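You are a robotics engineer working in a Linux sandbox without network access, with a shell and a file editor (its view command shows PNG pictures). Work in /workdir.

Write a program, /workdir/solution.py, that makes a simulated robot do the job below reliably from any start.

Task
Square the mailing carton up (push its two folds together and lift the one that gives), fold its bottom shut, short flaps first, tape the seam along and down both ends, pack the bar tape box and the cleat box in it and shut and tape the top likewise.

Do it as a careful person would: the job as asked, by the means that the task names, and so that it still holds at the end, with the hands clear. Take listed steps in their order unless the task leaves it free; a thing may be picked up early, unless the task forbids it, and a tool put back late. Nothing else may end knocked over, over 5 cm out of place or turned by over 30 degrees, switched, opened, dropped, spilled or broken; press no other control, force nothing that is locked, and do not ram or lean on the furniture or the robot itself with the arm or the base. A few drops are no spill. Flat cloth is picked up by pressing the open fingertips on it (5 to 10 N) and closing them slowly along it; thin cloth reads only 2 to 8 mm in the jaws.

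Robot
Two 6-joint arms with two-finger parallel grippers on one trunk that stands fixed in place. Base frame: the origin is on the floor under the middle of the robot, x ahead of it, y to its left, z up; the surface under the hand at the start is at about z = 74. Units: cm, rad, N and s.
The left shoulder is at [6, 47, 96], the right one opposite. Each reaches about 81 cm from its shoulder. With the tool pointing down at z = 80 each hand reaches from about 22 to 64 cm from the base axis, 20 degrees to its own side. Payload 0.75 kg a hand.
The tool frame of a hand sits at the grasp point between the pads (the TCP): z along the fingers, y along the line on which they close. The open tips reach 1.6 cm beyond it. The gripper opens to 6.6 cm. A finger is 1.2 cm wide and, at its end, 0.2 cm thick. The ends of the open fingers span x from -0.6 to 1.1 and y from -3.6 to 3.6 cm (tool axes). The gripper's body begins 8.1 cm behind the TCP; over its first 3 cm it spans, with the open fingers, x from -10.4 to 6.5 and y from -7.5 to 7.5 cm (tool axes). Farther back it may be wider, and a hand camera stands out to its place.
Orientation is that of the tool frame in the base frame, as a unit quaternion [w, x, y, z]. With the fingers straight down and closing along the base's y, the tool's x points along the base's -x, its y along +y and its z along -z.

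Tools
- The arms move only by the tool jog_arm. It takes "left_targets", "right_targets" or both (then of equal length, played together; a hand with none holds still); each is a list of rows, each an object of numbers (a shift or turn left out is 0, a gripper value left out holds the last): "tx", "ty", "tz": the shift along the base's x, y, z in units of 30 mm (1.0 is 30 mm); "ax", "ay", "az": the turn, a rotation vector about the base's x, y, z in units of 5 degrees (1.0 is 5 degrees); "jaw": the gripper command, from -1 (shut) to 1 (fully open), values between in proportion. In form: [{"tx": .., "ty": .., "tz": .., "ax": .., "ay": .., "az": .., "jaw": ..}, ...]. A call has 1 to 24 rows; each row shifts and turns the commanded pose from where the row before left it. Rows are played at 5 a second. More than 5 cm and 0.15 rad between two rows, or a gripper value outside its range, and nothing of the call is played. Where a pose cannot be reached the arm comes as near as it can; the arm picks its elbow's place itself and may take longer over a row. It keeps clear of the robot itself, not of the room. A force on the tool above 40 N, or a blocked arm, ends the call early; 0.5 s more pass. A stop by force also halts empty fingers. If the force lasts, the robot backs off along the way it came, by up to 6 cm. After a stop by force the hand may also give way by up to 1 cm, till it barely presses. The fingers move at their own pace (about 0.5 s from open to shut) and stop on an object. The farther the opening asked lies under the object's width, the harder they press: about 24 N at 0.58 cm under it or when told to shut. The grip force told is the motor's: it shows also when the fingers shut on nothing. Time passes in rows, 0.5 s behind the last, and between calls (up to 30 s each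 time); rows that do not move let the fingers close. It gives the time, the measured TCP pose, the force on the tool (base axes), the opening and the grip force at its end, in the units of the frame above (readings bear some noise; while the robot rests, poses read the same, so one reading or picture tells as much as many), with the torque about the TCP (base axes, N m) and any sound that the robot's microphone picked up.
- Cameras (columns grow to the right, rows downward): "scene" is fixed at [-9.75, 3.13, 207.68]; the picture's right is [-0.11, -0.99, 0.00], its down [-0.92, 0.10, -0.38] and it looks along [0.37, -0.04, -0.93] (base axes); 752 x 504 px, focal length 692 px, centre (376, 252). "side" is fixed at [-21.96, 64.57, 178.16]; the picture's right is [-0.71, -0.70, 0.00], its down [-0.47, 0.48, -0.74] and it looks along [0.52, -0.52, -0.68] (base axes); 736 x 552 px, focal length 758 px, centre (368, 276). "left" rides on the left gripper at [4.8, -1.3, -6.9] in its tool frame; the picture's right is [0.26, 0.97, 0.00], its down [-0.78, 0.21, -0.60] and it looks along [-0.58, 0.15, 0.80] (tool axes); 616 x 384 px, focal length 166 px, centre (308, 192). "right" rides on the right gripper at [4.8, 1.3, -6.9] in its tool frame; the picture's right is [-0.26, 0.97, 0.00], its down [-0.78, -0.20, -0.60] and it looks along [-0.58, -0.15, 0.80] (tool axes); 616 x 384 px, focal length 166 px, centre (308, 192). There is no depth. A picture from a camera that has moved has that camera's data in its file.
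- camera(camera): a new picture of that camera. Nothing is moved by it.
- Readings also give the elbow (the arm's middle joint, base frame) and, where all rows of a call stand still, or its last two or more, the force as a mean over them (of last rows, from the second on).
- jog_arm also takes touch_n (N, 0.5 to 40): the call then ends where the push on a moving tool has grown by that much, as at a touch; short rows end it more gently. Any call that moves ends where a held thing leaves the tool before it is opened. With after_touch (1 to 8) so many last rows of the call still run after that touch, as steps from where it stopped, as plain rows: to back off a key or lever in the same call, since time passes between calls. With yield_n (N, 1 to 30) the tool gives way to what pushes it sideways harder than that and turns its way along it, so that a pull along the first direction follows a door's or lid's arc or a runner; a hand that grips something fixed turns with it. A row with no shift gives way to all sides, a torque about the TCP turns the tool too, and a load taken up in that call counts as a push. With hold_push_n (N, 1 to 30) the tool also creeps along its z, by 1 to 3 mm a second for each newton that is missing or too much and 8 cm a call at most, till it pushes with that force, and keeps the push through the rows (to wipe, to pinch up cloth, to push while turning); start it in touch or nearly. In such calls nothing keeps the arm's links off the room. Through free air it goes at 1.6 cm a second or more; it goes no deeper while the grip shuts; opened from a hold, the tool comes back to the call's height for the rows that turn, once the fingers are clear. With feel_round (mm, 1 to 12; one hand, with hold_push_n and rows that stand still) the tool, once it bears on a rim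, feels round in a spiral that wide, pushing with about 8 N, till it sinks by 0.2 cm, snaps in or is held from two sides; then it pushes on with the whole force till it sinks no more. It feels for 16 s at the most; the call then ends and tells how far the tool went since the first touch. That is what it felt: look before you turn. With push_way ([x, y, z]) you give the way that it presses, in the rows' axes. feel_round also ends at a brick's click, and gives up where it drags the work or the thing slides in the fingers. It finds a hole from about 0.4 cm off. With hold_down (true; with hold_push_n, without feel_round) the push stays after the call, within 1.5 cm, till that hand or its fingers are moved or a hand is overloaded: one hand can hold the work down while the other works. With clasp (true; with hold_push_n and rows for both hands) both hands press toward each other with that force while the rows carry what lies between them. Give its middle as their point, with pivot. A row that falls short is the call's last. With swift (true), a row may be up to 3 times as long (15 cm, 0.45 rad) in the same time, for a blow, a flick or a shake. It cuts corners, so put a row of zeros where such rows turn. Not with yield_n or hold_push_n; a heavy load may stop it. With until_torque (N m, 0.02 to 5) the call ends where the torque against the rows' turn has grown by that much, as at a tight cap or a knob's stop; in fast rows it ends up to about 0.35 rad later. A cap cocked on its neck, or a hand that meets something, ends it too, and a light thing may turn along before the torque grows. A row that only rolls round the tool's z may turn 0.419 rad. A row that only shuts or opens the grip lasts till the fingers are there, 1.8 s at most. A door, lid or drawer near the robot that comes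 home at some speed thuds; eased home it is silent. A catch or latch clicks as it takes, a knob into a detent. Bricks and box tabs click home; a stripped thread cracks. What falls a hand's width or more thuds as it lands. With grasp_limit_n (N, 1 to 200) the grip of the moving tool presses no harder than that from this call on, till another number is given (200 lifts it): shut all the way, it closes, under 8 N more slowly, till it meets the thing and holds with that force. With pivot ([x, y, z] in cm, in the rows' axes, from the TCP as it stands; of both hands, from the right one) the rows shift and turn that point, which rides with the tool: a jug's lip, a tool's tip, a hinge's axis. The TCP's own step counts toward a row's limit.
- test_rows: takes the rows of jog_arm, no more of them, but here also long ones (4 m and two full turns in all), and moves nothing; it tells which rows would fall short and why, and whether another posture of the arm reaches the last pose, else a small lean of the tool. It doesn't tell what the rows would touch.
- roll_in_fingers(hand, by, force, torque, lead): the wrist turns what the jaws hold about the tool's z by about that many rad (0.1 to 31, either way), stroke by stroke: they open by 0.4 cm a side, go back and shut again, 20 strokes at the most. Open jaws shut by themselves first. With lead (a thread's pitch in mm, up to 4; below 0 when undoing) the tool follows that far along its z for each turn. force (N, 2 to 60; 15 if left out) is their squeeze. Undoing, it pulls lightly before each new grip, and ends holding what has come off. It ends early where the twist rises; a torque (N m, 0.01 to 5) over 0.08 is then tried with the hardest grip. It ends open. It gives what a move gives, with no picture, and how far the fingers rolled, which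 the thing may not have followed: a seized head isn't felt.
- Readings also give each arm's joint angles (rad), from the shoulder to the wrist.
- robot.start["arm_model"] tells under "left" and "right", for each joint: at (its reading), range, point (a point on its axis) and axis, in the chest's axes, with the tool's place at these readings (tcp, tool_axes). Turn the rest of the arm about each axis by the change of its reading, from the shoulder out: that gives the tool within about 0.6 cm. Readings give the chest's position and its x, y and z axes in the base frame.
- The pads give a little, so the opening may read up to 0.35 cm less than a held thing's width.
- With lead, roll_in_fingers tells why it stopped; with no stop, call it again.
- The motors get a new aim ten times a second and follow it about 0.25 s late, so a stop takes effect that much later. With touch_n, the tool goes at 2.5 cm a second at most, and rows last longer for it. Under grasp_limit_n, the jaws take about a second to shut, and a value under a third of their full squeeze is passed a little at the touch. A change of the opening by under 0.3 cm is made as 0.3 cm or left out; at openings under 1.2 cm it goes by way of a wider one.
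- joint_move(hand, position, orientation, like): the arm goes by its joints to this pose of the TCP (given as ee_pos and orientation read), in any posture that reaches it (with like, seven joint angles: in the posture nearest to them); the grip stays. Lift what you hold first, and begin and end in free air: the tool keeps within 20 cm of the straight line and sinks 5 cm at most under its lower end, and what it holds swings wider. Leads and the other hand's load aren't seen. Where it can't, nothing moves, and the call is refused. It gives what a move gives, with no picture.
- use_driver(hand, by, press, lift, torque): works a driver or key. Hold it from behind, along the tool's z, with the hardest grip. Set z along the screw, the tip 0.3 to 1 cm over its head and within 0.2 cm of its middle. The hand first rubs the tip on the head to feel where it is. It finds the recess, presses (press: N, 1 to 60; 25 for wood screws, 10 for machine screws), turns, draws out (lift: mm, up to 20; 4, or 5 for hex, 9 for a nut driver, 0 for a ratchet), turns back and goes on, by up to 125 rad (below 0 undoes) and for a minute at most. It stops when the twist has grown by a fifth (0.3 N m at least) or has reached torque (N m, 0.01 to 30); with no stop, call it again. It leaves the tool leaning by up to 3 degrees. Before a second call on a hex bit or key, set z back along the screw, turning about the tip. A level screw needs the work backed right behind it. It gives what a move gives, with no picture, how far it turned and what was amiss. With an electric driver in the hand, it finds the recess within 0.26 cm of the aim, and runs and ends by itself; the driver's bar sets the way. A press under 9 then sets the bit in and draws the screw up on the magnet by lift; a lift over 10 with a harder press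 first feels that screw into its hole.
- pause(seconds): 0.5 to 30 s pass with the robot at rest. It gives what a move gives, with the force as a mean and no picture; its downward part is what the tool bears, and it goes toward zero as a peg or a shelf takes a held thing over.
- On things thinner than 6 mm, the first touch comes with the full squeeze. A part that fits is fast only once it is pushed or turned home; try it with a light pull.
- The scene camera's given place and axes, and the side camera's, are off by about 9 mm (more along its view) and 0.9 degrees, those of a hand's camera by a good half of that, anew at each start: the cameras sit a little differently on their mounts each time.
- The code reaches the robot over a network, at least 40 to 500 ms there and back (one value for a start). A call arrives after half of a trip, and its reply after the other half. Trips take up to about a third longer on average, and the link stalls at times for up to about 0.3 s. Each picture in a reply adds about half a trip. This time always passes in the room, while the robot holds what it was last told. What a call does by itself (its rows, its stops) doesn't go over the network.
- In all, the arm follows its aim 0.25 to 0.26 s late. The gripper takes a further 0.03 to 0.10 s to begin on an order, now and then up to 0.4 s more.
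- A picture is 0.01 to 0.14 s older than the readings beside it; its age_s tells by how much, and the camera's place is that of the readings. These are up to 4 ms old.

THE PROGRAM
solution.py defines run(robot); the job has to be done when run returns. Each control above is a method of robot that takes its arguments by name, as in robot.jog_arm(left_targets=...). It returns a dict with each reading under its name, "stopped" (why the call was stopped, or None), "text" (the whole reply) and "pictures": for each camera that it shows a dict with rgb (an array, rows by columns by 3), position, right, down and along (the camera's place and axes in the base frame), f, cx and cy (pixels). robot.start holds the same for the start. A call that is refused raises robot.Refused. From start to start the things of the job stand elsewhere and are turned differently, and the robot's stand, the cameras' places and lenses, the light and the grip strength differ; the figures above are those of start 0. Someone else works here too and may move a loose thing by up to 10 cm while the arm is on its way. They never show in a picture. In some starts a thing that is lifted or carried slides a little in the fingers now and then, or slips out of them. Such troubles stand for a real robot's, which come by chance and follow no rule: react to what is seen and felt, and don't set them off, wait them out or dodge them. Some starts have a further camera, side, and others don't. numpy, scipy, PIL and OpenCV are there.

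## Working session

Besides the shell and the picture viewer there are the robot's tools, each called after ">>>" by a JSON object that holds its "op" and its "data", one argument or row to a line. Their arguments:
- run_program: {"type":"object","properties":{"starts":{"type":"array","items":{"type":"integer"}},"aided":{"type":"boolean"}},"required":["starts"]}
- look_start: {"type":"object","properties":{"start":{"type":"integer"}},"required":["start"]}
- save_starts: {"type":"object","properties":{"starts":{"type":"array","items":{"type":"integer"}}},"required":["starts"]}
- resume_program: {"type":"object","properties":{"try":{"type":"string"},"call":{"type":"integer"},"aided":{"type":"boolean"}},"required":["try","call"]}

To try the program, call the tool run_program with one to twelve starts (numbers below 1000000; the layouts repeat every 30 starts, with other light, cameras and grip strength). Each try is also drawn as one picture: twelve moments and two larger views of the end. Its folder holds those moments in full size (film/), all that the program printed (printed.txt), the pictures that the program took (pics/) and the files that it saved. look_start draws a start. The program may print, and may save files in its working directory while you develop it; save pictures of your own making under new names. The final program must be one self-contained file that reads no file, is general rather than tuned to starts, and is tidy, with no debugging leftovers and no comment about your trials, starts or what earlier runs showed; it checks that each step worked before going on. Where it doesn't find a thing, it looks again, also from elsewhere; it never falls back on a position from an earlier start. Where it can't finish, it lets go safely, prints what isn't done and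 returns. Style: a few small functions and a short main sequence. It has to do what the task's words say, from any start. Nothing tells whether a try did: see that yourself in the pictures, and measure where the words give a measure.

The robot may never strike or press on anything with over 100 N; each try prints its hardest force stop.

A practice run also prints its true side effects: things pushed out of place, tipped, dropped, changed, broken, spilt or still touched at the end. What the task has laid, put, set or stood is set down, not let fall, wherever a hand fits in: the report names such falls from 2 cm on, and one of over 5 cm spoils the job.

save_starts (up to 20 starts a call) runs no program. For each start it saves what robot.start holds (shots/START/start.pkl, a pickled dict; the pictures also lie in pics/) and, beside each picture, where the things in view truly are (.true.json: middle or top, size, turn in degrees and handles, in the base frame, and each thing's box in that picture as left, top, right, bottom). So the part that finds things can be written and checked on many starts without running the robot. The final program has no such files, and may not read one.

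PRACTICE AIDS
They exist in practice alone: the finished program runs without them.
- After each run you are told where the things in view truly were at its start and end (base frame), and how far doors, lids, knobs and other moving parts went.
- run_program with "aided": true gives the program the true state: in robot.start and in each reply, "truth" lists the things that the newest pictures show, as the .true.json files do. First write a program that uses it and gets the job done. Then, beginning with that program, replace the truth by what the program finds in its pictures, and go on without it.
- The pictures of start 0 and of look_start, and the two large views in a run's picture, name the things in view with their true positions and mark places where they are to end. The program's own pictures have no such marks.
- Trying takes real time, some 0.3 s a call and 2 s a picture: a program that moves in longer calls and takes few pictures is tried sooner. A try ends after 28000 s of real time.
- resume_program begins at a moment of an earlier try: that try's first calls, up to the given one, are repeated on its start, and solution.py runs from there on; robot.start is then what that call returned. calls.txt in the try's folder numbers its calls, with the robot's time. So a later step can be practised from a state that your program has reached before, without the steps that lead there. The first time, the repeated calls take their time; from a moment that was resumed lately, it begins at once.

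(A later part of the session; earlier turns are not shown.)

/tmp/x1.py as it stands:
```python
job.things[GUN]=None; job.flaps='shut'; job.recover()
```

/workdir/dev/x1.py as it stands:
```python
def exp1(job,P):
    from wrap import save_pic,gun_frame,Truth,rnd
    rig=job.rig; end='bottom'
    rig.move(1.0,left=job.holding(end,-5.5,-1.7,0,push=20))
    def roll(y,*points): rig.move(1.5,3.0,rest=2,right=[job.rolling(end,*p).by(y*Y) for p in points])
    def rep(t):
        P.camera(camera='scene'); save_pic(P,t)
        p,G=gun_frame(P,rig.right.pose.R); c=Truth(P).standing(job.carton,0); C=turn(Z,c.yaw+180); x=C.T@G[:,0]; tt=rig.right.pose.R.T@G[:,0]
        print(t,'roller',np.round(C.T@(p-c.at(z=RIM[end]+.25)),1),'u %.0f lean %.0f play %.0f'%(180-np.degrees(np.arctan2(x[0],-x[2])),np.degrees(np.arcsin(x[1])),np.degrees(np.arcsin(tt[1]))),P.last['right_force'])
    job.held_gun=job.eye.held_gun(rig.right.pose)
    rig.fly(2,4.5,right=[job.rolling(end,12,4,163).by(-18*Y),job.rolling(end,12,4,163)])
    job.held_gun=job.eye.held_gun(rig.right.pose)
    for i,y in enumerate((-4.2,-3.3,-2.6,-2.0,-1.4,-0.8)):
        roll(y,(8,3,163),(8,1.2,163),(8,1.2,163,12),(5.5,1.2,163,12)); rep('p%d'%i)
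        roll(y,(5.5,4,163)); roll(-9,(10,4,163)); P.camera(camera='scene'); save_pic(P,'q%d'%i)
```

```bash
cd /workdir && cat src/c_job.py | tail -n +421
```

```text
        rig.move(1.5, 4, rest=2, right=[on_handle(gun, angle) for angle in (15, 30, 45)] + [raised, seated])
        rig.grip("right", SHUT)
        rig.shift("right", 8 * Z)

    def return_gun(self):
        rig = self.rig
        with suppress(Slipped):
            rig.shift("right", max(0, TABLE + RIM[self.end] + 22 - rig.right.aim.p[2]) * Z)
            rig.fly(2, 4.5, right=on_handle(self.gun_home, 45).by(6 * Z))
            rig.move(1.5, 4, right=on_handle(self.gun_home, 35))
            self.lower_gun(HANDLE[0], 18)
        self.let_go_of_gun()

    def lower_gun(self, along, *angles):
        """With its nose on the table, lets the gun swing down in a light grip to lie as it did."""
        self.rig.right.load, self.held = 0.0, None
        self.rig.move(1.5, 4, rest=2, limit=11, right=[on_handle(self.gun_home, angle, along) for angle in (*angles, -0.8)])

    def let_go_of_gun(self):
        self.rig.right.load, self.held = 0.0, None
        self.rig.grip("right", OPEN)
        self.rig.shift("right", 11 * Z)
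        self.things[GUN] = self.eye.thing("right", GUN, self.gun_home, 12)

    def turn_gun_over(self, gun):
        """Hangs the gun up by its handle's end, where it can swing through the fingers, and turns it round."""
        rig, home = self.rig, self.gun_home
        raised, over = [on_handle(gun, angle, HANDLE_END, 1) for angle in (15, 30, 45)], on_handle(home, 60, HANDLE_END)
        rig.right.load = GUN_WEIGHT
        rig.move(1.5, 4, right=raised + [right_hand(raised[-1].p + 12 * Z, gun.yaw, 0)])
        rig.grip("right", SHUT)
        rig.fly(2, 4.5, right=right_hand(over.p + 6 * Z, home.yaw + 180, 0))
        rig.move(1.5, 4, right=[right_hand(over.p + z * Z, home.yaw + 180, -45) for z in (6, 0)])
        self.lower_gun(HANDLE_END, 50, 35, 18)

    def drag_gun(self, gun):
        gun = gun._replace(yaw=self.gun_home.yaw + wrap(gun.yaw - self.gun_home.yaw))
        self.rig.grip("right", SHUT)
        self.rig.move(1.2, 4, right=[on_handle(gun.towards(self.gun_home, min(k / 4, 1)), 4 * (k < 5), facing=1) for k in range(6)])

    def straighten_gun(self):
        """Brings a gun that has slipped back to its place."""
        for _ in range(4):
            gun = self.things[GUN]
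            if type(gun) is Spot and gun.near(self.gun_home, 3, 15):
                return self.rig.stand_back(["right"])
            gun = self.grasp_gun(lambda gun: on_handle(gun, 0, HANDLE[0] if type(gun) is Spot else HANDLE_END, 1))
            with suppress(Slipped):
                (self.drag_gun if type(gun) is Spot else self.turn_gun_over)(gun)
            self.let_go_of_gun()
        raise Trouble("the gun is not back in its place")

    def rolling(self, x, z, pitch, down=0):
        """The right hand's aim with the roller x beyond the carton's middle and z above its lid."""
        along, across = self.carton.way(-1), self.carton.way(0, -1)
        gun = turn(along, 3) @ np.column_stack([cos(pitch) * Z + sin(pitch) * along,
                                                sin(pitch) * Z - cos(pitch) * along, -across])
        axes, origin = self.gun_grasp
        R = gun @ axes.T
        return Aim(self.carton.at(-x, 0, RIM[self.end] + 0.25 + z) - R @ (origin + axes @ ROLLER), R, push=-down * Z)

    def roll(self, *points):
        """Takes the roller through the points, and steers against what has taken it off its way."""
        arm, (axes, origin) = self.rig.right, self.gun_grasp
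        self.rig.move(1.0, 3.0, rest=2, right=[self.rolling(*point) for point in points])
        lag = arm.pose.p - arm.aim.p + (arm.pose.R - arm.aim.R) @ (origin + axes @ ROLLER)
        for way in [self.carton.way(0, 1)] + [Z] * (not arm.aim.push.any()):
            arm.bias[:3] -= 0.7 * (lag @ way) * way

    def sight_roller(self):
        self.gun_grasp = self.eye.held_gun()
        self.carton = self.eye.under_gun(self.carton, self.end, self.gun_grasp)

    def press_on_wall(self, x, z, pitch):
        """Moves the roller in from x till it presses with about 5 N; tells the x aimed at."""
        arm, inward = self.rig.right, -np.sign(x)
        self.roll((x - 1.6 * inward, z, pitch))
        self.roll((x, z, pitch))
        free, lever = arm.torque, (arm.pose.p[2] - TABLE - RIM[self.end] - z) / 100
        for x in x + inward * np.arange(1.6, 10, 0.6):
            self.roll((x, z, pitch))
            lag = (arm.pose.p - arm.aim.p) @ self.carton.way(inward)
            if abs((arm.torque - free) @ self.carton.way(0, 1)) > 5.2 * lever or lag > 1.5:
                return x
        raise Trouble("the roller does not meet the end wall")

    def roll_lid(self, *stops):
        """Rolls along the seam, and keeps the pressure by following the lid's height as it is felt."""
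        arm, z = self.rig.right, 1.2
        for x in stops:
            self.roll((x, z, 163, 12))
            z += np.clip(arm.pose.p[2] - arm.aim.p[2], -1, 1)

    def lay_strip(self):
        """Tapes up the far end, along the seam and down the near end, where the blade cuts the strip off."""
        rig = self.rig
        rig.fly(2, 4.5, right=[self.rolling(13, 5, 163).by(-18 * Y), self.rolling(14.5, 3, 163)])
        self.sight_roller()
        self.roll((14.7, 0, 168))
        x = self.press_on_wall(13.1, -4.6, 175)
        self.roll((x, -3, 175))
        self.roll((x, -1, 175))
        self.roll((12, 2.4, 168), (8.5, 2.4, 165))
        self.roll_lid(8, 5)
        rig.move(1.5, left=[self.holding(-3.5, -2.2, 2), self.holding(-1, 5, 2), self.holding(-1, 5, 0, 20)])
        self.sight_roller()
        self.roll_lid(2, -2, -6, -14)
        self.roll((-14.5, 0, 145), (-15.3, -1.5, 120))
        self.sight_roller()
        x = self.press_on_wall(-13.3, -1.8, 120)
        self.roll((x, -3.4, 120))
        self.roll((-10, -5.5, 140), (-12, -5.5, 155), (-18, -3, 155), (-18, 5, 160))

    def tape_on_top(self):
        self.locate()
        return self.eye.taped("scene", self.carton, [((x - 1, x + 1), [RIM[self.end] + 0.2]) for x in range(-8, 9, 4)])

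    def check_tape(self):
        require(self.tape_on_top(), "the seam is not taped all along")
        rig, rim, carton = self.rig, RIM[self.end], self.carton
        for side, aim in ((1, Aim(carton.at(12, -2, rim + 6), pointing(10, 40, 15))),
                          (-1, Aim(carton.at(-15, 0, rim + 5), pointing(90, 45, -135)))):
            rig.fly(right=[aim.by(5 * Z), aim])
            taped = self.eye.taped("right", carton, [([side * OUTSIDE[0]], (rim - 2.6, rim - 1.4))])
            rig.shift("right", 5 * Z)
            require(taped, "the tape does not go down an end")
        rig.stand_back(["right"])

    def shut_and_tape(self):
        self.straighten_gun()
        self.fold_long_flaps()
        self.take_gun()
        self.lay_strip()
        self.return_gun()
        self.rig.stand_back()
        self.check_tape()

    # ---- turning over and packing

    def roll_over(self):
        """Clasps the carton between the hands' fingertips and rolls it over."""
        rig, start = self.rig, Spot(self.carton.x, max(self.carton.y, -15), wrap(self.carton.yaw, 180))
        aside = start.y - self.carton.y
        goal, middle = Spot(40, -8, 0), (RIM["bottom"] + 0.25) / 2

        def way(*points):
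            def aim(side, share, lift, gap, push=0):
                spot = start.towards(goal, share)
                R = turn(Z, spot.yaw) @ turn(X, 3 * side) @ turn(Y, 270 - 180 * share) @ pointing(-90 * side, 90)
                point = spot.at(0, side * (WIDTH / 2 + 0.2 + gap), middle + lift)
                return tips(point, R, 2.0, spot.way(0, -side * push))
            return both(lambda side: [aim(side, *point) for point in points])

        self.approach(left=way((0, 14, 8), (0, 3, 3))["left"], right=way((0, 14, 8 + aside), (0, 3, 3 + aside))["right"])
        rig.move(0.8, **way((0, 0.4, 1.5), (0, 0.4, 0), (0, 0.4, 0, 7)))
        rig.move(1.5, **way(*[(share, 6, 0, 7) for share in np.linspace(0, 1, 13)]))
        rig.move(0.8, **way((1, 0.2, 0, 7), (1, 0.2, 0), (1, 1, 3)))
        rig.move(**way((1, 14, 8)))
        rig.stand_back()
        self.carton = goal._replace(yaw=180)

    def turn_over(self):
        if self.tape_on_top():
            self.roll_over()
            require(not self.tape_on_top(), "the carton has not turned over")
        self.end, self.flaps = "top", "open"

    def holds(self, name):
        self.rig.fly(left=Aim(self.carton.at(z=23) + vec(-2, 2, 0), pointing(-55, 22), OPEN))
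        packed = self.eye.packed(name, self.carton)
        self.rig.stand_back(["left"])
        return packed

    def pack_box(self, name, entry, aside, roll):
        """Takes a box in lengthwise, turns it across and sets it down; the hand leans to get near an end."""
        self.swing(Spot(40, 0, 90))
        if not self.things[name] and self.holds(name):
            return
        rig, (length, width, _) = self.rig, BOXES[name]
        lengthwise = self.carton._replace(yaw=self.carton.yaw - 180)
        across = lengthwise._replace(yaw=lengthwise.yaw + 90).moved((WIDTH - length) / 2 - 1)
        inside, place, floor = across.moved(0, entry), across.moved(0, aside), 2 * BOARD + width / 2 * abs(sin(roll))
        holding = self.take_box(name, 25, 3.3)
        self.approach(left=[rig.left.aim.by(12 * Z), holding(lengthwise, 19.5)])
        rig.move(1.5, left=[holding(lengthwise.towards(across, share), 15) for share in (0, 0.25, 0.5, 0.75, 1)]
                 + [holding(inside, 6), holding(inside, floor + 1.7, roll / 2), holding(place, floor + 1.7, roll)])
        rig.move(0.5, left=holding(place, floor - 0.2, roll))
        rig.grip("left", OPEN)
        self.held = None
        rig.move(1.5, left=[holding(place, 4.5, roll), holding(across, 8), holding(across, 19.5)])
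        require(self.holds(name), f"the {name} is not in the carton")


def steps(job):
    return [("find the things", job.survey),
            ("move the boxes aside", job.clear_table),
            ("square the carton up", job.square_up),
            ("stand it on end", job.stand_up),
            ("fold the bottom's short flaps", job.fold_short_flaps),
            ("shut and tape the bottom", job.shut_and_tape),
            ("lay the gun straight", job.straighten_gun),
            ("turn the carton over", job.turn_over),
            ("pack the cleat box", lambda: job.pack_box("cleat box", -2, -4.9, -18)),
            ("pack the bar tape box", lambda: job.pack_box("bar tape box", 1.5, 0.5, 0)),
            ("fold the top's short flaps", job.fold_short_flaps),
            ("shut and tape the top", job.shut_and_tape),
            ("put the gun back straight", job.straighten_gun)]


def attempt(job, name, step, tries=4):
    for _ in range(tries):
        try:
            step()
            return True
        except Trouble as trouble:
            print(f"{name}: {trouble}")
            job.recover()
    return False


def run(robot):
    job = Job(robot)
    todo = steps(job)
    while todo and attempt(job, *todo[0]):
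        todo.pop(0)
    print("Not done: " + "; ".join(name for name, _ in todo) if todo else "Done.")
```

```bash
cd /workdir && cat src/b_eye.py
```

```text
# ---------------------------------------------------------------- shapes: lists of (material, corners of a convex part)

def block(xs, ys, zs):
    return np.array([(x, y, z) for x in xs for y in ys for z in zs], float)


def drum(x, y, radius, zs):
    return np.array([(x + radius * cos(a), y + radius * sin(a), z) for a in range(0, 360, 12) for z in zs])


def placed(shape, axes, origin):
    return [(material, corners @ axes.T + origin) for material, corners in shape]


def at_spot(shape, x, y, yaw):
    return placed(shape, turn(Z, yaw), vec(x, y, TABLE))


def box_shape(name):
    """A coloured band and a printed label share the top and the long sides; the ends are coloured."""
    length, width, height = BOXES[name]
    xs, ys, label = (-length / 2, length / 2), (-width / 2, width / 2), 0.43
    shape = [(name, block(xs, (width * (label - 0.5), width / 2), [height])),
             ("print", block(xs, (-width / 2, width * (label - 0.5)), [height]))]
    for x, y in zip(xs, ys):
        shape += [(name, block([x], ys, (0, height))), (name, block(xs, [y], (label * height, height))),
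                  ("print", block(xs, [y], (0, label * height)))]
    return shape


GUN_SHAPE = [(GUN, drum(3.5, 0.9, 3.75, [2.5])), (GUN, block((-15.35, -2.4), (-2.8, -0.66), (-1.5, 1.5))),
             ("tape", drum(3.5, 0.9, 5.3, (-2.4, 2.4)))]
OVERTURNED_GUN = [(GUN, np.minimum(drum(3.5, -0.9, 3.75, [5.3]), (9, -2.1, 9))),
                  (GUN, block((-15.35, -3.8), (0.66, 2.8), (0.6, 3.6))),
                  ("tape", np.minimum(drum(3.5, -0.9, 5.3, [4.9]), (9, -2.1, 9)))]
GUN_HEAD = [("tape", np.vstack([drum(3.5, 0.9, 5.8, (-3, 3)), drum(*ROLLER[:2], 2, (-3, 3))]))]
SHAPES = {GUN: placed(GUN_SHAPE, np.eye(3), GUN_MIDDLE * Z), **{name: box_shape(name) for name in BOXES}}


def gun_in_hand(x, y, z, angle):
    """The gun's axes and origin in the tool's frame, with its handle at x, y, z and swung by the angle."""
    axes = np.column_stack([vec(sin(angle), 0, cos(angle)), -Y, vec(cos(angle), 0, -sin(angle))])
    return axes, vec(x, y, z) - axes @ HANDLE


def lying_shape(angle):
    """The carton on its front wall, with the short walls raised by the angle and all flaps straight out."""
    shape, corner = [], vec(-LENGTH / 2, 0, BOARD)
    for slope, length, reach in zip((0, angle, 180, 180 + angle), (LENGTH, WIDTH) * 2, FLAP_REACH * 2):
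        axes = turn(Y, -slope)
        shape += placed([("card", block((inset, length - inset), (-depth, depth), (-BOARD, 0)))
                         for inset, depth in ((-0.08, DEPTH / 2), (0.3, reach))], axes, corner)
        corner = corner + length * axes[:, 0]
    return shape


FLAT_SHAPE = placed(lying_shape(2), np.eye(3), -WIDTH / 2 * X)


def standing_shape(end, flaps, skew=0.0, *leans):
    """The standing carton; its upper flaps are all "open", "long" ones only, these "bent" in, or "shut"."""
    xs, ys, rim = (-OUTSIDE[0], OUTSIDE[0]), (-OUTSIDE[1], OUTSIDE[1]), RIM[end]
    parts = [block(xs, ys, (0, rim + 0.2))]
    if flaps != "shut":
        parts += [block((-9.7, 9.7), [0], (0, LONG_FLAP)) @ turn(X, np.sign(y) * abs(lean)).T + (0, y, rim)
                  for y, lean in zip(ys, leans or (0, 0))]
    if flaps == "open":
        parts += [block([x], (-6.7, 6.7), (rim, rim + SHORT_FLAP)) for x in xs]
    return placed([("card", part) for part in parts], np.column_stack([X, vec(sin(skew), cos(skew), 0), Z]), 0)


# ---------------------------------------------------------------- seeing

def ramp(value, low, high):
    return np.clip((value - low) / (high - low), 0, 1)


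def blur(image, pixels):
    return cv2.GaussianBlur(image, (0, 0), pixels)


def without_letters(image, pixels=5):
    return cv2.morphologyEx(image, cv2.MORPH_CLOSE, np.ones((pixels, pixels)))


def search(score, guess, spread):
    """The parameters within the spread of the guess that score best, by the cross-entropy method."""
    random, guess, size = np.random.default_rng(0), vec(*guess), len(guess)

    def ranked(steps):
        steps = np.clip(steps, -1, 1)
        values = np.array([score(*(guess + step * spread)) - 3 * step @ step for step in steps])
        return steps[np.argsort(-values)], values.max()

    found = []
    for scale, count in ((0.2, 100), (1, 400), (1, 400)):
        mean = ranked(scale * random.uniform(-1, 1, (count, size)))[0][0]
        scatter = np.eye(size) * 400 ** (-2 / size)
        for _ in range(6 + 3 * size):
            steps, value = ranked(random.multivariate_normal(mean, scatter, 40))
            scatter = 0.4 * scatter + 0.6 * (steps[:8] - mean).T @ (steps[:8] - mean) / 8
            mean = steps[:8].mean(axis=0)
        found.append((value, tuple(guess + mean * spread)))
    return max(found)[1]


class View:
    """A picture, as maps of how much each pixel speaks for each material."""

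    def __init__(self, picture, arm, errors, front):
        self.f, self.centre = picture["f"], vec(picture["cx"], picture["cy"]) - 0.5
        self.given = vec(*picture["position"]), np.array([picture[key] for key in ("right", "down", "along")])
        self.hand = (arm.reading.p, arm.jacobian) if arm else (np.zeros(3), np.zeros((6, 6)))
        self.correct(errors)
        self.rgb = picture["rgb"].astype(np.float32)
        levels = np.log(blur(self.rgb, 0.7) + 6)
        levels -= self.table_colour(levels)
        self.light = light = levels.max(axis=2)
        self.redness = red = levels[..., 0] - levels[..., 1]
        self.yellowness = yellow = levels[..., 1] - levels[..., 2]
        neutral = ramp(red + yellow, 0.36, 0.2) * ramp(yellow, -0.14, -0.08) * ramp(red, -0.15, -0.08)
        self.pale = pale = neutral * ramp(light, -0.85, -0.6)
        card, table = ramp(red + yellow, 0.2, 0.36) * ramp(light, -2.0, -1.6), self.over_table(front)
        self.card = card * table
        reddish = ramp(red - yellow, 0.15, 0.3) * ramp(red, 0.16, 0.3) * ramp(light, -1.2, -0.8)
        tape = ramp(yellow, 0.45, 0.65) * ramp(red, 0.1, 0.2) * (1 - reddish)
        matt = ramp(red - yellow, 0.1, 0.05) * ramp(light, -1.3, -0.9)      # glare turns tape and hub pink
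        glaring = ramp(red, 0.11, 0.19) * ramp(abs(red - yellow), 0.18, 0.09) * ramp(light, -0.5, -0.3)
        orange = ramp(red, 0.28, 0.42) * ramp(yellow, 0.12, 0.28) * ramp(light, -0.9, -0.5)
        orange = without_letters(np.maximum(orange, glaring) * table)
        green = without_letters(ramp(red, -0.06, -0.15) * ramp(yellow, -0.02, 0.06))
        paper = without_letters(light, 7)
        ink = (paper - light) * ramp(paper, -0.9, -0.6) * (1 - orange) * (1 - green)
        self.evidence = {"card": self.card * (0.15 + 0.85 * ramp(blur(pale, 5), 0.02, 0.1)) - pale,
                         GUN: reddish - 0.5 * matt,
                         "tape": tape - 0.5 * (reddish + (1 - tape) * matt),
                         "cleat box": orange - 0.4 * (1 - orange) * pale,
                         "bar tape box": green - 0.4 * (1 - green) * (pale + card),
                         "print": 0.8 * ramp(blur(ink, 3), 0.015, 0.07) * (1 - self.card) - 0.6 * (orange + green)}

    def correct(self, errors):
        """Sets the camera off its given place by the errors of its mount (shift, turn) and of its arm's joints."""
        (position, axes), (tool, jacobian) = self.given, self.hand
        shift, spin = np.split(jacobian @ errors[6:], 2)
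        self.position = tool + shift + exp(spin) @ (position + errors[:3] @ axes - tool)
        self.axes = exp(-errors[3:6]) @ axes @ exp(-spin)

    def over_table(self, front):
        """Where the picture does not show the floor in front of the table, which is as brown as card."""
        rows, columns = np.indices(self.light.shape)
        rays = np.dstack([columns - self.centre[0], rows - self.centre[1], np.full_like(self.light, self.f)]) @ self.axes
        return (self.position[0] - front - 1) * -rays[..., 2] + (self.position[2] - TABLE) * rays[..., 0] > 0

    def table_colour(self, levels):
        """The colour of the bare table: of all that lies on it or hides it, it has the most blue."""
        colours = self.sample(levels, block(range(32, 56), range(-62, 34), [TABLE]))[0]
        require(len(colours) > 20, "the table is not in the picture")
        return np.median(colours[colours[:, 2] >= np.percentile(colours[:, 2], 85)], axis=0)

    def project(self, points):
        rays = (points - self.position) @ self.axes.T
        return self.centre + self.f * rays[..., :2] / np.maximum(rays[..., 2:], 0.5)

    def sample(self, image, points):
        """The image's values at those of the points that are in the picture, and these points."""
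        pixels = np.rint(self.project(points)).astype(int)
        seen = ((pixels >= 0) & (pixels < image.shape[1::-1])).all(axis=1)
        return image[pixels[seen, 1], pixels[seen, 0]], points[seen]

    def patch(self, image, spot, xs, ys, zs):
        """The image's median over a rectangle that is given in a spot's frame."""
        values = self.sample(image, spot.at() + block(*(np.linspace(min(k), max(k), 7) for k in (xs, ys, zs)))
                             @ turn(Z, spot.yaw).T)[0]
        require(len(values), "a place is not in the picture")
        return np.median(values)

    def labels(self, shape):
        """The part of the picture that a shape lies in, and there the number of the part seen, from 1."""
        outlines = [np.clip(self.project(corners), -2000, 2000) for _, corners in shape]
        low = np.clip(np.vstack(outlines).min(axis=0), 0, np.subtract(self.light.shape[::-1], 1)).astype(int)
        high = np.clip(np.vstack(outlines).max(axis=0) + 2, low + 1, self.light.shape[::-1]).astype(int)
        labels = np.zeros((high - low)[::-1], np.uint8)
        for i in np.argsort([-np.linalg.norm(corners.mean(axis=0) - self.position) for _, corners in shape]):
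            hull = cv2.convexHull(np.rint(8 * (outlines[i] - low)).astype(np.int32))
            cv2.fillConvexPoly(labels, hull, int(i) + 1, shift=3)
        return np.s_[low[1]:high[1], low[0]:high[0]], labels

    def agreement(self, shape):
        """The evidence for a shape, summed over its pixels."""
        window, labels = self.labels(shape)
        return sum(self.evidence[material][window][labels == i + 1].sum() for i, (material, _) in enumerate(shape))

    def mean_agreement(self, shape):
        return self.agreement(shape) / max(np.count_nonzero(self.labels(shape)[1]), 500)

    def ignore(self, shape):
        window, labels = self.labels(shape)
        for evidence in self.evidence.values():
            evidence[window][labels > 0] = 0

    def card_edges(self):
        """Where card meets the bare table, to a fraction of a pixel."""
        blue, square = blur(self.rgb[..., 2], 0.5), np.ones((5, 5))
        high, low = cv2.dilate(blue, square), cv2.erode(blue, square)
        near = (cv2.dilate(self.pale, square) > 0.9) & (cv2.dilate(self.card, np.ones((7, 7))) > 0.9)
        level, found = blue - (high + low) / 2, []
        for step in ((1, 0), (0, 1)):
            onward = np.roll(level, np.negative(step), (1, 0))
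            crossing = near & (low < 0.7 * high) & (level * onward < 0) & (abs(level - onward) > 0.2 * (high - low))
            share = level[crossing] / (level - onward)[crossing]
            found.append(np.argwhere(crossing)[:, ::-1] + np.outer(share, step))
        return np.vstack(found)

    def outside(self, shape, pixels):
        """How far the pixels lie outside the shape's outline."""
        distances = []
        for _, corners in shape:
            hull = cv2.convexHull(self.project(corners).astype(np.float32), returnPoints=False)[:, 0]
            hull = self.project(corners[hull])
            normals = (np.roll(hull, -1, axis=0) - hull)[:, ::-1] * (1, -1)
            normals /= np.linalg.norm(normals, axis=1, keepdims=True) + 1e-9
            distances.append((pixels @ normals.T - (hull * normals).sum(axis=1)).max(axis=1))
        return np.min(distances, axis=0)

    def support(self, shape):
        """The share of the shape's outline along which card meets the bare table."""
        outline = 3.9 * np.sqrt(np.count_nonzero(self.labels(shape)[1]))
        return np.count_nonzero(np.abs(self.outside(shape, self.card_edges())) < 2) / max(outline, 200)


class Eye:
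    """Finds things in new pictures. A search that finds nothing gives None."""
    CAMERAS = ("scene", "left", "right")
    HAND_SCATTER = np.r_[[0.35] * 3, np.radians([0.35, 0.35, 0.35, 1, 0.3, 0.3, 2.2, 1.5, 1.5])]
    SCENE_SCATTER = np.r_[0.6, 0.6, 1.2, np.radians([0.7] * 9)]

    def __init__(self, robot, arms):
        self.robot, self.arms = robot, arms
        self.errors = {camera: np.zeros(12) for camera in self.CAMERAS}
        self.front = 15.0       # the x of the table's front edge
        self.last_seen = {}

    def look(self, camera="scene"):
        picture = self.robot.camera(camera=camera)["pictures"][camera]
        return View(picture, self.arms.get(camera), self.errors[camera], self.front)

    def calibrate(self, views, flat):
        """Finds the errors of cameras and joints with which all views show the flat carton at one spot."""
        scatter = np.r_[self.SCENE_SCATTER, self.HAND_SCATTER, self.HAND_SCATTER, 3, 3, 5]
        edges, values = [view.card_edges() for _, view in views], np.zeros(len(scatter))

        def gaps(values, edges):
            errors = dict(zip(self.CAMERAS, np.split((values * scatter)[:-3], 3)))
            carton = at_spot(FLAT_SHAPE, *(flat + (values * scatter)[-3:]))
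            for (camera, view), pixels in zip(views, edges):
                view.correct(errors[camera])
                yield view.outside(carton, pixels) + 0.2

        def misfit(values, edges, tolerance):
            ratio = np.concatenate(list(gaps(values, edges))) / tolerance
            return np.r_[0.4 * np.sign(ratio) * np.sqrt(np.log1p(ratio ** 2)), values]

        for tolerance in (12, 6, 3, 1.5, 0.8, 0.6):
            near = [pixels[np.abs(gap) < 3 * tolerance + 1] for pixels, gap in zip(edges, gaps(values, edges))]
            near = [pixels[::1 + len(pixels) // 200] for pixels in near]
            values = least_squares(misfit, values, max_nfev=5, args=(near, tolerance)).x
        shares = [np.sum(np.abs(gap) < 1) / (np.sum(np.abs(gap) < 4) + 20) for gap in gaps(values, edges)]
        self.debug = np.round(shares, 2), (values * scatter)[-3:]
        require(np.percentile(shares, 20) > 0.5, "the cameras do not agree on the carton")
        self.errors = dict(zip(self.CAMERAS, np.split((values * scatter)[:-3], 3)))

    def find_front(self):
        view, xs = self.look(), np.arange(10, 40, 0.5)
        bare = vec(*(np.mean(np.r_[0, view.sample(view.pale, block([x], range(-45, 30), [TABLE]))[0]]) for x in xs))
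        self.front = xs[np.argmax(np.minimum.accumulate(bare[::-1])[::-1] > 0.5 * bare[-10:].min())]

    def thing(self, camera, name, guess, reach):
        """The spot of a box or the gun within reach of the guess."""
        view, shapes, steps = self.look(camera), {Spot: SHAPES[name]}, np.arange(-reach, reach + 1)
        if name == GUN:
            shapes[Overturned] = OVERTURNED_GUN
        else:
            view.ignore(at_spot(placed(GUN_HEAD, np.eye(3), GUN_MIDDLE * Z), *self.last_seen[GUN]))
        carton, spot = self.last_seen["carton"]
        view.ignore(at_spot(carton, *spot))
        points = guess.at(z=4) + block(steps, steps, [0])
        colour, points = view.sample(blur(view.evidence[name], 4), points[np.abs(points[:, 0] - 42) < 20])
        starts, spread = [guess[:2]], (min(reach, 8), min(reach, 8), 90)
        for point in points[np.argsort(-colour)][:np.count_nonzero(colour > 0.25)]:
            if len(starts) < 4 and np.linalg.norm(starts - point[:2], axis=1).min() > 8:
                starts.append(point[:2])
        spots = [kind(*search(lambda *spot: view.agreement(at_spot(shape, *spot)), (*start, guess.yaw + yaw), spread))
                 for kind, shape in shapes.items() for start in starts for yaw in (0, 180)]
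        spot = max(spots, key=lambda spot: view.agreement(at_spot(shapes[type(spot)], *spot)))
        self.debug = view, at_spot(shapes[type(spot)], *spot), view.mean_agreement(at_spot(shapes[type(spot)], *spot)), type(spot)
        if view.mean_agreement(at_spot(shapes[type(spot)], *spot)) > 0.35:
            self.last_seen[name] = spot._replace(yaw=wrap(spot.yaw))
            return self.last_seen[name]

    def held_gun(self):
        """The gun's axes and origin in the right tool's frame."""
        view, hand = self.look("right"), self.arms["right"].pose

        def shape(*grasp):
            return placed(placed(GUN_SHAPE, *gun_in_hand(*grasp)), hand.R, hand.p)

        grasp = search(lambda *grasp: view.agreement(shape(*grasp)), GUN_GRASP, (2.5, 0.4, 3, 20))
        self.debug = view, shape(*grasp), view.mean_agreement(shape(*grasp)), grasp
        require(view.mean_agreement(shape(*grasp)) > 0.2, "the gun does not sit right in the hand")
        return gun_in_hand(*grasp)

    def carton(self, views, shape, guesses, spread, support):
        """The parameters of the carton's shape: its spot, then those that the shape takes."""
        def carton(x, y, yaw, *more):
            return at_spot(shape(*more), x, y, yaw)

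        def score(*values):
            return sum(view.agreement(carton(*values)) for view in views)

        for _ in range(3):
            values = max((search(score, guess, spread) for guess in guesses), key=lambda values: score(*values))
            if np.all(np.abs(np.subtract(values, guesses[0]))[:3] < 0.6 * vec(*spread[:3])):
                break
            guesses = [(*values[:3], *guess[3:]) for guess in guesses]
        self.debug = views[0], carton(*values), max(view.support(carton(*values)) for view in views), values
        if max(view.support(carton(*values)) for view in views) >= support:
            self.last_seen["carton"] = shape(*values[3:]), Spot(*values[:3])
            return Spot(*values[:3]), *values[3:]

    def flat(self, camera, guess, reach=14):
        """The middle of the flat carton; the slits between its upper flaps tell which way round it lies."""
        view = self.look(camera)
        found = self.carton([view], lambda: FLAT_SHAPE, [guess], (reach, reach, 90), 0.5)
        if found:
            slits = [min(view.patch(view.light, found[0], [x + dx], (y, y + 4), [1.1])
                         for dx in np.arange(-1, 1.1, 0.15) for y in (-10.5, 6.5)) for x in (-3, 3)]
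            self.debug += (slits,)
            return found[0]._replace(yaw=wrap(found[0].yaw + 90 + 180 * (slits[1] < slits[0] - 0.15)) - 90)

    def lying(self, camera, guess):
        """The spot of the carton's lowest wall and the angle of its short walls."""
        return self.carton([self.look(camera)], lambda angle: lying_shape(max(angle, 2)),
                           [(*guess, angle) for angle in (5, 40, 75)], (14, 14, 35, 20), 0.5)

    def standing(self, camera, guess, end, flaps):
        give = {"open": [25] * (end == "bottom"), "bent": [0, 90, 90]}.get(flaps, [])
        found = self.carton([self.look(camera)], lambda *more: standing_shape(end, flaps, *more),
                            [(*guess, *np.zeros(len(give)))], (14, 14, 45, *give), 0.3)
        return found and found[0]

    def under_gun(self, guess, end, gun):
        """The shut carton's spot, which has changed little, while the gun hides a part of it."""
        views, hand = [self.look("scene"), self.look("right")], self.arms["right"].pose
        for view in views:
            view.ignore(placed(placed(GUN_HEAD, *gun), hand.R, hand.p))
        return self.carton(views, lambda: standing_shape(end, "shut"), [guess], (3, 3, 8), 0)[0]

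    def unmoved(self):
        """Whether the carton fits the scene picture about as well where it was last seen as anywhere near."""
        view, (shape, spot) = self.look(), self.last_seen["carton"]
        best = Spot(*search(lambda *spot: view.agreement(at_spot(shape, *spot)), spot, (12, 12, 25)))
        self.debug = view, at_spot(shape, *best), view.support(at_spot(shape, *best)), view.support(at_spot(shape, *spot)), np.subtract(best, spot)
        return best.near(spot, 1.5, 5) or view.support(at_spot(shape, *best)) < view.support(at_spot(shape, *spot)) + 0.15

    def covered(self, carton, end):
        """Level flaps catch the light, while the inside that open ones leave bare is dark."""
        view = self.look()
        lights = [max(view.patch(view.light, carton, (4.5 * side, 8 * side), (y, y + 3), [RIM[end]]) for y in (-6, -1.5, 3))
                  for side in (-1, 1)]
        self.debug = lights
        return min(lights) > -0.85

    def taped(self, camera, carton, places):
        """Whether at all places (xs, zs) the seam is yellower than the card beside it or, in glare, pinker."""
        view = self.look(camera)

        def gain(image, xs, zs):
            middle, *beside = (view.patch(image, carton, xs, ys, zs) for ys in ((-1, 1), (-6, -4.5), (4.5, 6)))
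            return middle - max(beside)

        pinkness = np.maximum(view.light + view.redness, -0.4)
        gains = [max(gain(view.yellowness, *place), gain(pinkness, *place)) for place in places]
        self.debug = gains
        return min(gains) > 0.1

    def packed(self, name, carton):
        """Whether the left hand sees the box's colour inside the carton."""
        view = self.look("left")
        inside = carton.at() + block(np.arange(-9, 9, 0.5), np.arange(-6, 6, 0.5), [3]) @ turn(Z, carton.yaw).T
        red = view.sample(view.redness, inside)[0]
        self.debug = np.percentile(red, (2, 5, 10, 50, 90, 95, 98)), len(red)
        return np.count_nonzero(red > 0.5 if name == "cleat box" else red < -0.15) > 15
```

```bash
cd /workdir && cat dev/prep; cat dev/final; cat dev/sum; cat dev/tp; ls dev hist | head -80
```

```text
#!/usr/bin/env python3
"prep [from=TRY:step] [to=step] [watch=a,b] [eye=truth|both|real] [x=...]: sets up the dev solution.py"
import sys,json,os,glob,pickle
os.system('/workdir/dev/build'); cfg=dict(a.split('=',1) for a in sys.argv[1:])
if 'from' in cfg:
    t,s=cfg['from'].split(':'); f=glob.glob(f'/workdir/runs/{t}*/ck_{s}.pkl')[0]; cfg['from']=f; cfg['step']=s
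    print('resume',f.split('/')[-2],'call',int(open(f[:-4]+'.n').read()))
open('/workdir/solution.py','w').write(f"import sys; sys.path.insert(0,'/workdir/dev')\nimport wrap\ndef run(robot): wrap.run(robot,{cfg!r})\n")
os.system('cp /workdir/dev/core.py /workdir/hist/core_%03d.py'%(int(sorted(os.listdir('/workdir/runs'))[-1][:3])+1))
#!/bin/bash
cd /workdir && dev/build && grep -v '^ *self\.debug' dev/core.py > solution.py && python3 -c "import ast;ast.parse(open('solution.py').read())" && ! grep -n 'debug\|truth' solution.py; wc -l solution.py; awk 'length>125{print FILENAME": "FNR": "length}' solution.py; cp solution.py hist/final_$(date +%d_%H%M).py
#!/usr/bin/env python3
"compact log: sum [-a] RUN...; without -a only the lines that deserve a look"
import sys,re,glob
for a in [a for a in sys.argv[1:] if a[0]!='-']:
  for f in sorted(glob.glob(f'/workdir/runs/{a}*/log.txt')):
    print('#####',f.split('/')[-2]); out=''
    for l in open(f):
        l=l.rstrip(); w=l.split(); keep='-a' in sys.argv
        if l.startswith('=='): out+=f'\n{w[1]}@{w[2]}:'; continue
        if len(w)>1 and w[0].isdigit():
            e=re.search(r' e\(([^)]*)\)',l); q=re.search(r' q(-?[\d.]+)',l); m=w[1]
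            if e: e=[float(x) for x in e.group(1).split(',')]; keep|=max(abs(e[0]),abs(e[1]))>0.95 or abs(e[2])>(4 if m!='held_gun' else 1)
            if q: keep|=float(q.group(1))<(0.35 if m=='thing' else 0.42)
            keep|='NONE' in l or 'False' in l and m!='covered' or m in('calibrate','lying')
            if m=='lying' and 'NONE' not in l: l=' '.join([w[0],'ly',w[2],w[3],w[5]]+[w[4]]*(max(map(abs,e[:2]))>.95))
            if m=='calibrate': l=' '.join(['cal',w[2]])
            if not keep:
                if m=='taped': out+=' tp'+min(w[3].split(','),key=float)
                elif m=='covered': out+=' cov'+w[3]
                elif m=='seam_shut': v=[float(x) for x in w[3].split(',')]; out+=' seam%.2f'%(max(v)-min(v))
                elif m=='flat': out+=' fl'+w[3]
                elif m=='standing': t=' '.join(w[5:7]); out+='' if out.endswith(t) else ' '+t
                elif m=='held_gun': out+=' b'+w[3].split(',')[-1][:-3]
                continue
        out+=' | '+l.strip()[:150]
    print(re.sub(r' \| STOP \d+ stopped in row [1-5] \([a-z]* hand\): the held thing left the tool; the commanded pose is now the measured ?o? w',' w',out.strip()).replace('; the commanded pose is now the measured',''))
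#!/usr/bin/env python3
"montage of the tape checks of runs: tp RUN..."
import sys,glob,cv2,numpy as np,os,re
rows=[]
for a in sys.argv[1:]:
  for d in sorted(glob.glob(f'/workdir/runs/{a}*')):
    fs=sorted(glob.glob(d+'/*_taped_right.png'))
    if fs: sc=sorted(glob.glob(d+'/*_taped_scene.png'))
    else:
        al=sorted(glob.glob(d+'/pics/*.png')); n=lambda f:int(os.path.basename(f)[:3]); cam=lambda f:os.path.basename(f)[4:-4]
        print(d,len(al))
        sc=[f for f in al if cam(f)=='scene']; fs=[]
        for i in range(len(al)-3):
            if [cam(f) for f in al[i:i+4]]==['scene','scene','right','right'] and n(al[i+1])-n(al[i])==1 and n(al[i+3])-n(al[i+2])>=3 and n(al[i+2])-n(al[i+1])<=5: fs+=al[i+2:i+4]
    row=[]
    for k in range(0,len(fs)-1,2):
        s=[f for f in sc if os.path.basename(f)<os.path.basename(fs[k])][-1]
        row+=[cv2.resize(cv2.imread(s),(330,220),interpolation=cv2.INTER_AREA)]+[cv2.resize(cv2.imread(f)[:300,140:440],(220,220),interpolation=cv2.INTER_AREA) for f in fs[k:k+2]]
    for k in range(0,len(row),6):
        r=np.hstack(row[k:k+6]); r=np.pad(r,((0,0),(0,1540-r.shape[1]),(0,0))); cv2.putText(r,os.path.basename(d),(3,14),0,.5,(0,255,255),1); rows.append(r)
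cv2.imwrite('/workdir/m.png',np.vstack(rows))
dev:
__pycache__
all.py
build
cmp.py
core.py
data.py
dry.py
ed.py
ev.py
final
fric.py
last
lib.py
log
mm.py
prep
reach.py
reg.py
rp.py
st1.py
stiff.py
sum
t1.py
t10.py
t2.py
t3.py
t4.py
t5.py
t6.py
t7.py
t7b.py
t8.py
t9.py
tl
top.py
tour.py
tp
vis.py
w
wrap.py
x1.py

hist:
b_eye_old.py
c_job_old.py
core_089.py
core_090.py
core_091.py
core_092.py
core_093.py
core_094.py
core_095.py
core_096.py
core_097.py
core_098.py
core_099.py
core_100.py
core_101.py
core_102.py
core_103.py
core_104.py
core_105.py
core_106.py
core_107.py
core_108.py
core_109.py
core_110.py
core_113.py
core_115.py
core_116.py
core_117.py
core_118.py
core_119.py
core_120.py
core_121.py
final_01_1842.py
final_111.py
```

```bash
cd /workdir && echo "job.things[GUN]=None; job.flaps='shut'; job.carton=Spot(38.5,-17,168); job.recover()" > /tmp/x1.py && dev/prep from=119_start12:tape1 call=226 tries=4 "x=exec(open('/tmp/x1.py').read(),{**globals(),**locals()})"; ls runs | tail -5; cat dev/wrap.py | head -120
```

```text
resume 119_start12 call 165
119_start14
119_start15
119_start8
120_start12
121_start12
"development wrapper: logging, checkpoints, comparison with the truth"
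import sys,pickle,traceback,os,cv2,numpy as np,core,time
from core import *
np.set_printoptions(precision=2,suppress=True,linewidth=220,floatmode='maxprec')
A=np.array
NAMES='survey clear square stand short1 tape1 gun1 over cleat bar short2 tape2 gun2'.split()
class Proxy:
    def __init__(s,rb): s.rb=rb; s.start=rb.start; s.Refused=rb.Refused; s.n=0; s.truth={}; s.last=rb.start; s.note(rb.start); s.fresh=set(); s.tag='x'
    def note(s,r):
        s.fresh=set()
        for t in r.get('truth') or []: s.truth[t['name']]=t; s.fresh.add(t['name'])
    def call(s,f,**k):
        r=getattr(s.rb,f)(**k); s.n+=1; s.note(r)
        if f!='camera': s.last=r
        else:
            d=dict(r['pictures'][k['camera']]); name='%03d_%s_%s'%(s.n,s.tag,k['camera']); cv2.imwrite(name+'.png',d.pop('rgb')[...,::-1]); j=s.job
            pickle.dump(dict(cam=d,name=k['camera'],truth={k:s.truth[k] for k in s.fresh},all=dict(s.truth),errors=j.eye.errors,eye=dict(front=j.eye.front),seen=dict(j.eye.last_seen),args=getattr(s,'args',()),carton=j.carton,end=j.end,flaps=j.flaps,
                readings={h:(a.reading.p,a.reading.R,a.q-a.offsets) for h,a in j.rig.arms.items()}),open(name+'.pk','wb'))
        for k in r:
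            if 'out of reach' in k: print('  SHORT',s.n,k[:5],r[k][:90])
        if r.get('stopped'): print('  STOP',s.n,r['stopped'][:100])
        if r.get('sound'): print('  SOUND',s.n,r['sound'])
        return r
    def jog_arm(s,**k): return s.call('jog_arm',**k)
    def pause(s,**k): return s.call('pause',**k)
    def camera(s,**k): return s.call('camera',**k)
    def T(s,n): return s.truth.get(n) or s.truth.get('mailing carton '+n) or s.truth.get('red '+n)
def flaps(P,e): return ','.join('%.0f'%P.T(f'{w} {e} flap')['now'] if f'mailing carton {w} {e} flap' in P.fresh else '?' for w in('left','right','front','back'))
def wall(P): return next((abs(k-P.T(w+' wall')['now']) for w,k in(('left',0),('right',0),('back',180)) if f'mailing carton {w} wall' in P.fresh),-1)
def state(P):
    c=P.T('mailing carton'); return f"box {c['centre']} yaw {c['yaw']:.0f} tilt {c['tilt']} wall {wall(P)} b:{flaps(P,'bottom')} t:{flaps(P,'top')}" if c else ''
def gun_frame(P,R):
    g=P.T('red tape gun'); c=A(g['centre']); d=c-g['handles'][0]; d/=np.linalg.norm(d); n=np.cross(d,-R[:,1]); n/=np.linalg.norm(n); e=np.cross(n,d); a=np.arctan2(1.73,9.37)
    G=np.column_stack([d*np.cos(a)-e*np.sin(a),d*np.sin(a)+e*np.cos(a),n]); return c+G@ROLLER,G
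def spot(P,n): t=P.T(n); return Spot(*t['centre'][:2],t['yaw'])
def stands(P,yaw):
    c=(A(P.T('mailing carton')['centre'])+P.T('back wall')['centre'])/2 if {'mailing carton','mailing carton back wall'}<=P.fresh else P.T('inside')['top']
    return Spot(c[0],c[1],yaw+wrap(P.T('inside')['yaw']-yaw,180))
def f1(v): return '('+','.join('%.1f'%x for x in v)+')'
def f2(v): return ','.join('%.2f'%x for x in np.ravel(v))
def cmp(v,t,p=360): return f1(v)+' e'+f1((v[0]-t[0],v[1]-t[1],wrap(v[2]-t[2],p))) if v else 'NONE true'+f1(t)
def report(P,job,m,a,v):
    d=getattr(job.eye,'debug',None)
    if m=='thing': return a[0][0]+' '+a[1][:3]+' q%.2f '%d[2]+(cmp(v,spot(P,a[1])) if P.T(a[1]) else f1(v) if v else 'NONE')+' OVER'*isinstance(v,Overturned)
    if m=='flat': return 'q%.2f '%d[2]+cmp(v,spot(P,'mailing carton').moved(7))
    if m=='lying': return 'q%.2f '%d[2]+cmp(v and v[0],spot(P,'mailing carton'))+' a%.0f/%.0f'%(d[3][3],wall(P))
    if m in('standing','under_gun'): return 'q%.2f '%d[2]+cmp(v,stands(P,job.carton.yaw))+' w%.0f '%wall(P)+flaps(P,job.end)
    if m=='held_gun':
        h=job.rig.right.pose; t='q%.2f '%d[2]+f1(d[3])
        return t+(' e'+f1(h.p+h.R@(v[1]+v[0]@ROLLER)-gun_frame(P,h.R)[0]) if 'red tape gun' in P.fresh else '')
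    if m=='unmoved': return f'{v} {f2(d[2:4])} {f1(d[4])}'
    if m=='calibrate': return f2(d[0])+' flat'+f1(d[1])+' '+' '.join(f1(np.degrees(job.eye.errors[h][6:])) for h in SIDES)
    if m=='packed': return f'{v} {f2(d[0])} {d[1]} '+' '.join(f"{P.T(n)['centre']} {P.T(n)['tilt']}" for n in BOXES if n in P.fresh)
    if m=='find_front': return job.eye.front
    return f'{v} {f2(d)}'
def spy(P,job,m):
    real=getattr(Eye,m)
    def f(s,*a):
        P.tag,P.args=m,(a if m!='calibrate' else ()); v=None
        try: v=real(s,*a); return v
        finally:
            P.tag='x'
            try: print('  ',P.n,m,report(P,job,m,a,v))
            except Exception as e: print('  ',P.n,m,v,repr(e)[:40])
    setattr(Eye,m,f)
def run(robot,cfg):
    sys.stdout=open('log.txt','w',buffering=1); P=Proxy(robot); job=P.job=Job(P); t0=time.time()
    if 'from' in cfg:
        ck=pickle.load(open(cfg['from'],'rb')); P.n=ck['n']; P.truth=ck['truth']; job.__dict__.update(ck['job']); job.eye.__dict__.update(ck['eye'])
        if 'call' in cfg: P.n=int(cfg['call']); job.rig.set_offsets({h:job.eye.errors[h][6:] for h in SIDES}); [a.reset() for a in job.rig.arms.values()]
        else:
            for h,a in job.rig.arms.items(): a.__dict__.update(ck['arms'][h])
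        cfg['step']=cfg.get('at',cfg['step'])
    for m in 'thing flat lying standing under_gun held_gun unmoved calibrate packed find_front covered taped'.split(): spy(P,job,m)
    watch=cfg.get('watch','').split(','); move=Rig.move; cur=['x']
    def logged(s,*a,**k):
        try: move(s,*a,**k)
        finally:
            fr=[f for f in traceback.extract_stack() if f.filename.endswith('core.py') and f.name not in('fly','shift','grip','move','stand_back','roll','run','<lambda>','touch','approach')]
            w=cur[0] in watch or any(f.name in watch for f in fr); r=P.last; t=''
            for h in SIDES:
                if h in k:
                    m=s.arms[h]; t+=f" {h[0].upper()} {np.round(m.pose.p,1)} d{np.round(m.pose.p-m.aim.p,1)} F{np.round(r[h+'_force'])} T{m.torque} w{m.opening}"
            line=f"#{P.n} {fr[-1].name if fr else ''}:{fr[-1].lineno if fr else ''}{t}"; open('moves.txt','a').write(line+'\n')
            if w and not any(f.name in('fly','stand_back') for f in traceback.extract_stack()):
                P.tag='w'; P.camera(camera=cfg.get('cam','scene')); print(line)
                if job.held and job.held[0]=='right' and 'right' in k and 'red tape gun' in P.fresh:
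                    p,G=gun_frame(P,s.right.pose.R); c=stands(P,job.carton.yaw); C=turn(Z,c.yaw+180); x=C.T@G[:,0]; t=s.right.pose.R.T@G[:,0]
                    print('      roller',np.round(C.T@(p-c.at(z=RIM[job.end]+.25)),1),'u %.0f lean %.0f beta %.0f'%(180-np.degrees(np.arctan2(x[0],-x[2])),np.degrees(np.arcsin(x[1])),np.degrees(np.arctan2(t[0],t[2]))),f1(c))
                else: print('     ',state(P),*([(P.T(n)['centre'],P.T(n)['yaw'],P.T(n)['tilt']) for n in BOXES if n in P.fresh] if cur[0] in('cleat','bar','short2') else []))
    def split(s,*a,**k):
        hs=[h for h in SIDES if h in k]; fr=[f.name for f in traceback.extract_stack()]
        if all(isinstance(k[h],list) for h in hs) and set(fr)&set(cfg.get('split','').split(',')) and 'fly' not in fr:
            for i in range(max(len(k[h]) for h in hs)): logged(s,*a,**{**k,**{h:k[h][min(i,len(k[h])-1)] for h in hs}})
        else: logged(s,*a,**k)
    Rig.move=split
    go='from' not in cfg
    def traced(step):
        def f():
            try: step()
            except Trouble as e:
                print('  TROUBLE',P.n,[(f.name,f.lineno) for f in traceback.extract_tb(e.__traceback__)[1:] if f.filename.endswith('core.py')][:4]); P.tag='trouble'; P.camera(camera='scene'); raise
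        return f
    try:
        if "x" in cfg: exec(cfg["x"],globals(),dict(job=job,P=P,rig=job.rig))
        for name,(_,step) in zip(NAMES,steps(job)):
            go=go or name==cfg['step']
            if not go: continue
            cur[0]=name
            pickle.dump(dict(n=P.n,truth=P.truth,job={k:v for k,v in job.__dict__.items() if k not in('rig','eye')},eye={k:v for k,v in job.eye.__dict__.items() if k not in('robot','arms','debug')},arms={h:dict(a.__dict__) for h,a in job.rig.arms.items()}),open(f'ck_{name}.pkl','wb')); open(f'ck_{name}.n','w').write(str(P.n))
            if name==cfg.get('to'): break
            print('==',name,P.n,'t',P.last.get('time_s'),'real %.0f'%(time.time()-t0))
            if not attempt(job,name,traced(step),int(cfg.get('tries',2))): print('GIVE UP'); break
    except Exception: traceback.print_exc(file=sys.stdout)
    print('end',P.n,'real %.0f'%(time.time()-t0))
```

>>> {"op": "resume_program", "data": {
  "try": "119_start12",
  "call": 226,
  "aided": true
}}

```text
start 12: the program ran to its end; ended at 1235 s after 281 calls; force stops 0; side effects: none; picture: runs/122_start12/film.png
truly, at the start (base frame, cm): mailing carton middle [44.6, -13.0, 74.2], turned -119.0 degrees; bar tape box middle [52.0, 12.0, 76.5], turned -90.0 degrees; mailing carton inside top [40.7, -10.8, 81.3], turned -119.0 degrees; cleat box middle [36.0, 13.0, 75.5], turned -4.0 degrees; mailing carton back bottom flap middle [30.3, -21.0, 75.1], turned to 0.0 degrees (shut 90.0, open 0.0); mailing carton front bottom flap middle [37.1, -8.8, 74.2], turned to 0.0 degrees (shut 90.0, open 0.0); mailing carton left bottom flap middle [38.9, -6.3, 74.8], turned to 0.0 degrees (shut 90.0, open 0.0); mailing carton back wall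 middle [37.8, -25.2, 75.1], turned to 178.0 degrees (shut 90.0, open 0.0); mailing carton left wall middle [46.1, -10.4, 74.8], turned to 2.0 degrees (shut 90.0, open 0.0); mailing carton back top flap middle [45.3, -29.4, 75.1], turned to 0.0 degrees (shut 90.0, open 0.0); mailing carton front top flap middle [52.2, -17.2, 74.2], turned to 0.0 degrees (shut 90.0, open 0.0); mailing carton left top flap middle [53.3, -14.4, 74.8], turned to 0.0 degrees (shut 90.0, open 0.0); carton leaflet middle [73.9, 9.7, 87.3], turned -93.0 degrees
truly, at the end (base frame, cm): mailing carton middle [38.0, -25.0, 79.2], turned 175.0 degrees; bar tape box middle [37.6, -16.9, 77.0], turned 85.0 degrees; cleat box middle [42.9, -16.0, 76.2], turned 86.0 degrees; mailing carton front top flap middle [38.3, -21.4, 84.3], turned to 90.3 degrees (shut 90.0, open 0.0); mailing carton right top flap middle [31.8, -17.1, 83.8], turned to 92.4 degrees (shut 90.0, open 0.0); mailing carton left top flap middle [45.0, -18.5, 83.9], turned to 90.9 degrees (shut 90.0, open 0.0); mailing carton back top flap middle [38.4, -14.2, 84.3], turned to 90.4 degrees (shut 90.0, open 0.0); mailing carton right wall middle [28.3, -16.9, 79.2], turned to 87.8 degrees (shut 90.0, open 0.0); red tape gun middle [47.8, -53.3, 76.9], turned 13.0 degrees; mailing carton front bottom flap middle [38.3, -21.4, 74.2], turned to 90.0 degrees (shut 90.0, open 0.0); mailing carton right bottom flap middle [31.8, -17.1, 74.5], turned to 89.7 degrees (shut 90.0, open 0.0); mailing carton left wall middle [48.5, -18.7, 79.2], turned to 87.8 degrees (shut 90.0, open 0.0); mailing carton left bottom flap middle [45.0, -18.5, 74.5], turned to 89.7 degrees (shut 90.0, open 0.0); mailing carton back wall middle [38.8, -10.6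, 79.2], turned to 92.2 degrees (shut 90.0, open 0.0); mailing carton back bottom flap middle [38.4, -14.2, 74.2], turned to 90.0 degrees (shut 90.0, open 0.0)
truly, parts that move: mailing carton back bottom flap turns from 90 (shut) to 0 (open) degrees: 0 at the start, 0 to 90.4 on the way, 90 at the end; mailing carton front bottom flap turns from 90 (shut) to 0 (open) degrees: 0 at the start, 0 to 90.6 on the way, 90 at the end; mailing carton left bottom flap turns from 90 (shut) to 0 (open) degrees: 0 at the start, 0 to 97.2 on the way, 89.7 at the end; mailing carton back wall turns from 90 (shut) to 0 (open) degrees: 178 at the start, 91.5 to 178 on the way, 92.2 at the end; mailing carton left wall turns from 90 (shut) to 0 (open) degrees: 2 at the start, 2 to 88.5 on the way, 87.8 at the end; mailing carton back top flap turns from 90 (shut) to 0 (open) degrees: 0 at the start, -0.8 to 90.4 on the way, 90.4 at the end; mailing carton front top flap turns from 90 (shut) to 0 (open) degrees: 0 at the start, -6.9 to 90.6 on the way, 90.3 at the end; mailing carton left top flap turns from 90 (shut) to 0 (open) degrees: 0 at the start, 0 to 149.5 on the way, 90.9 at the end
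```

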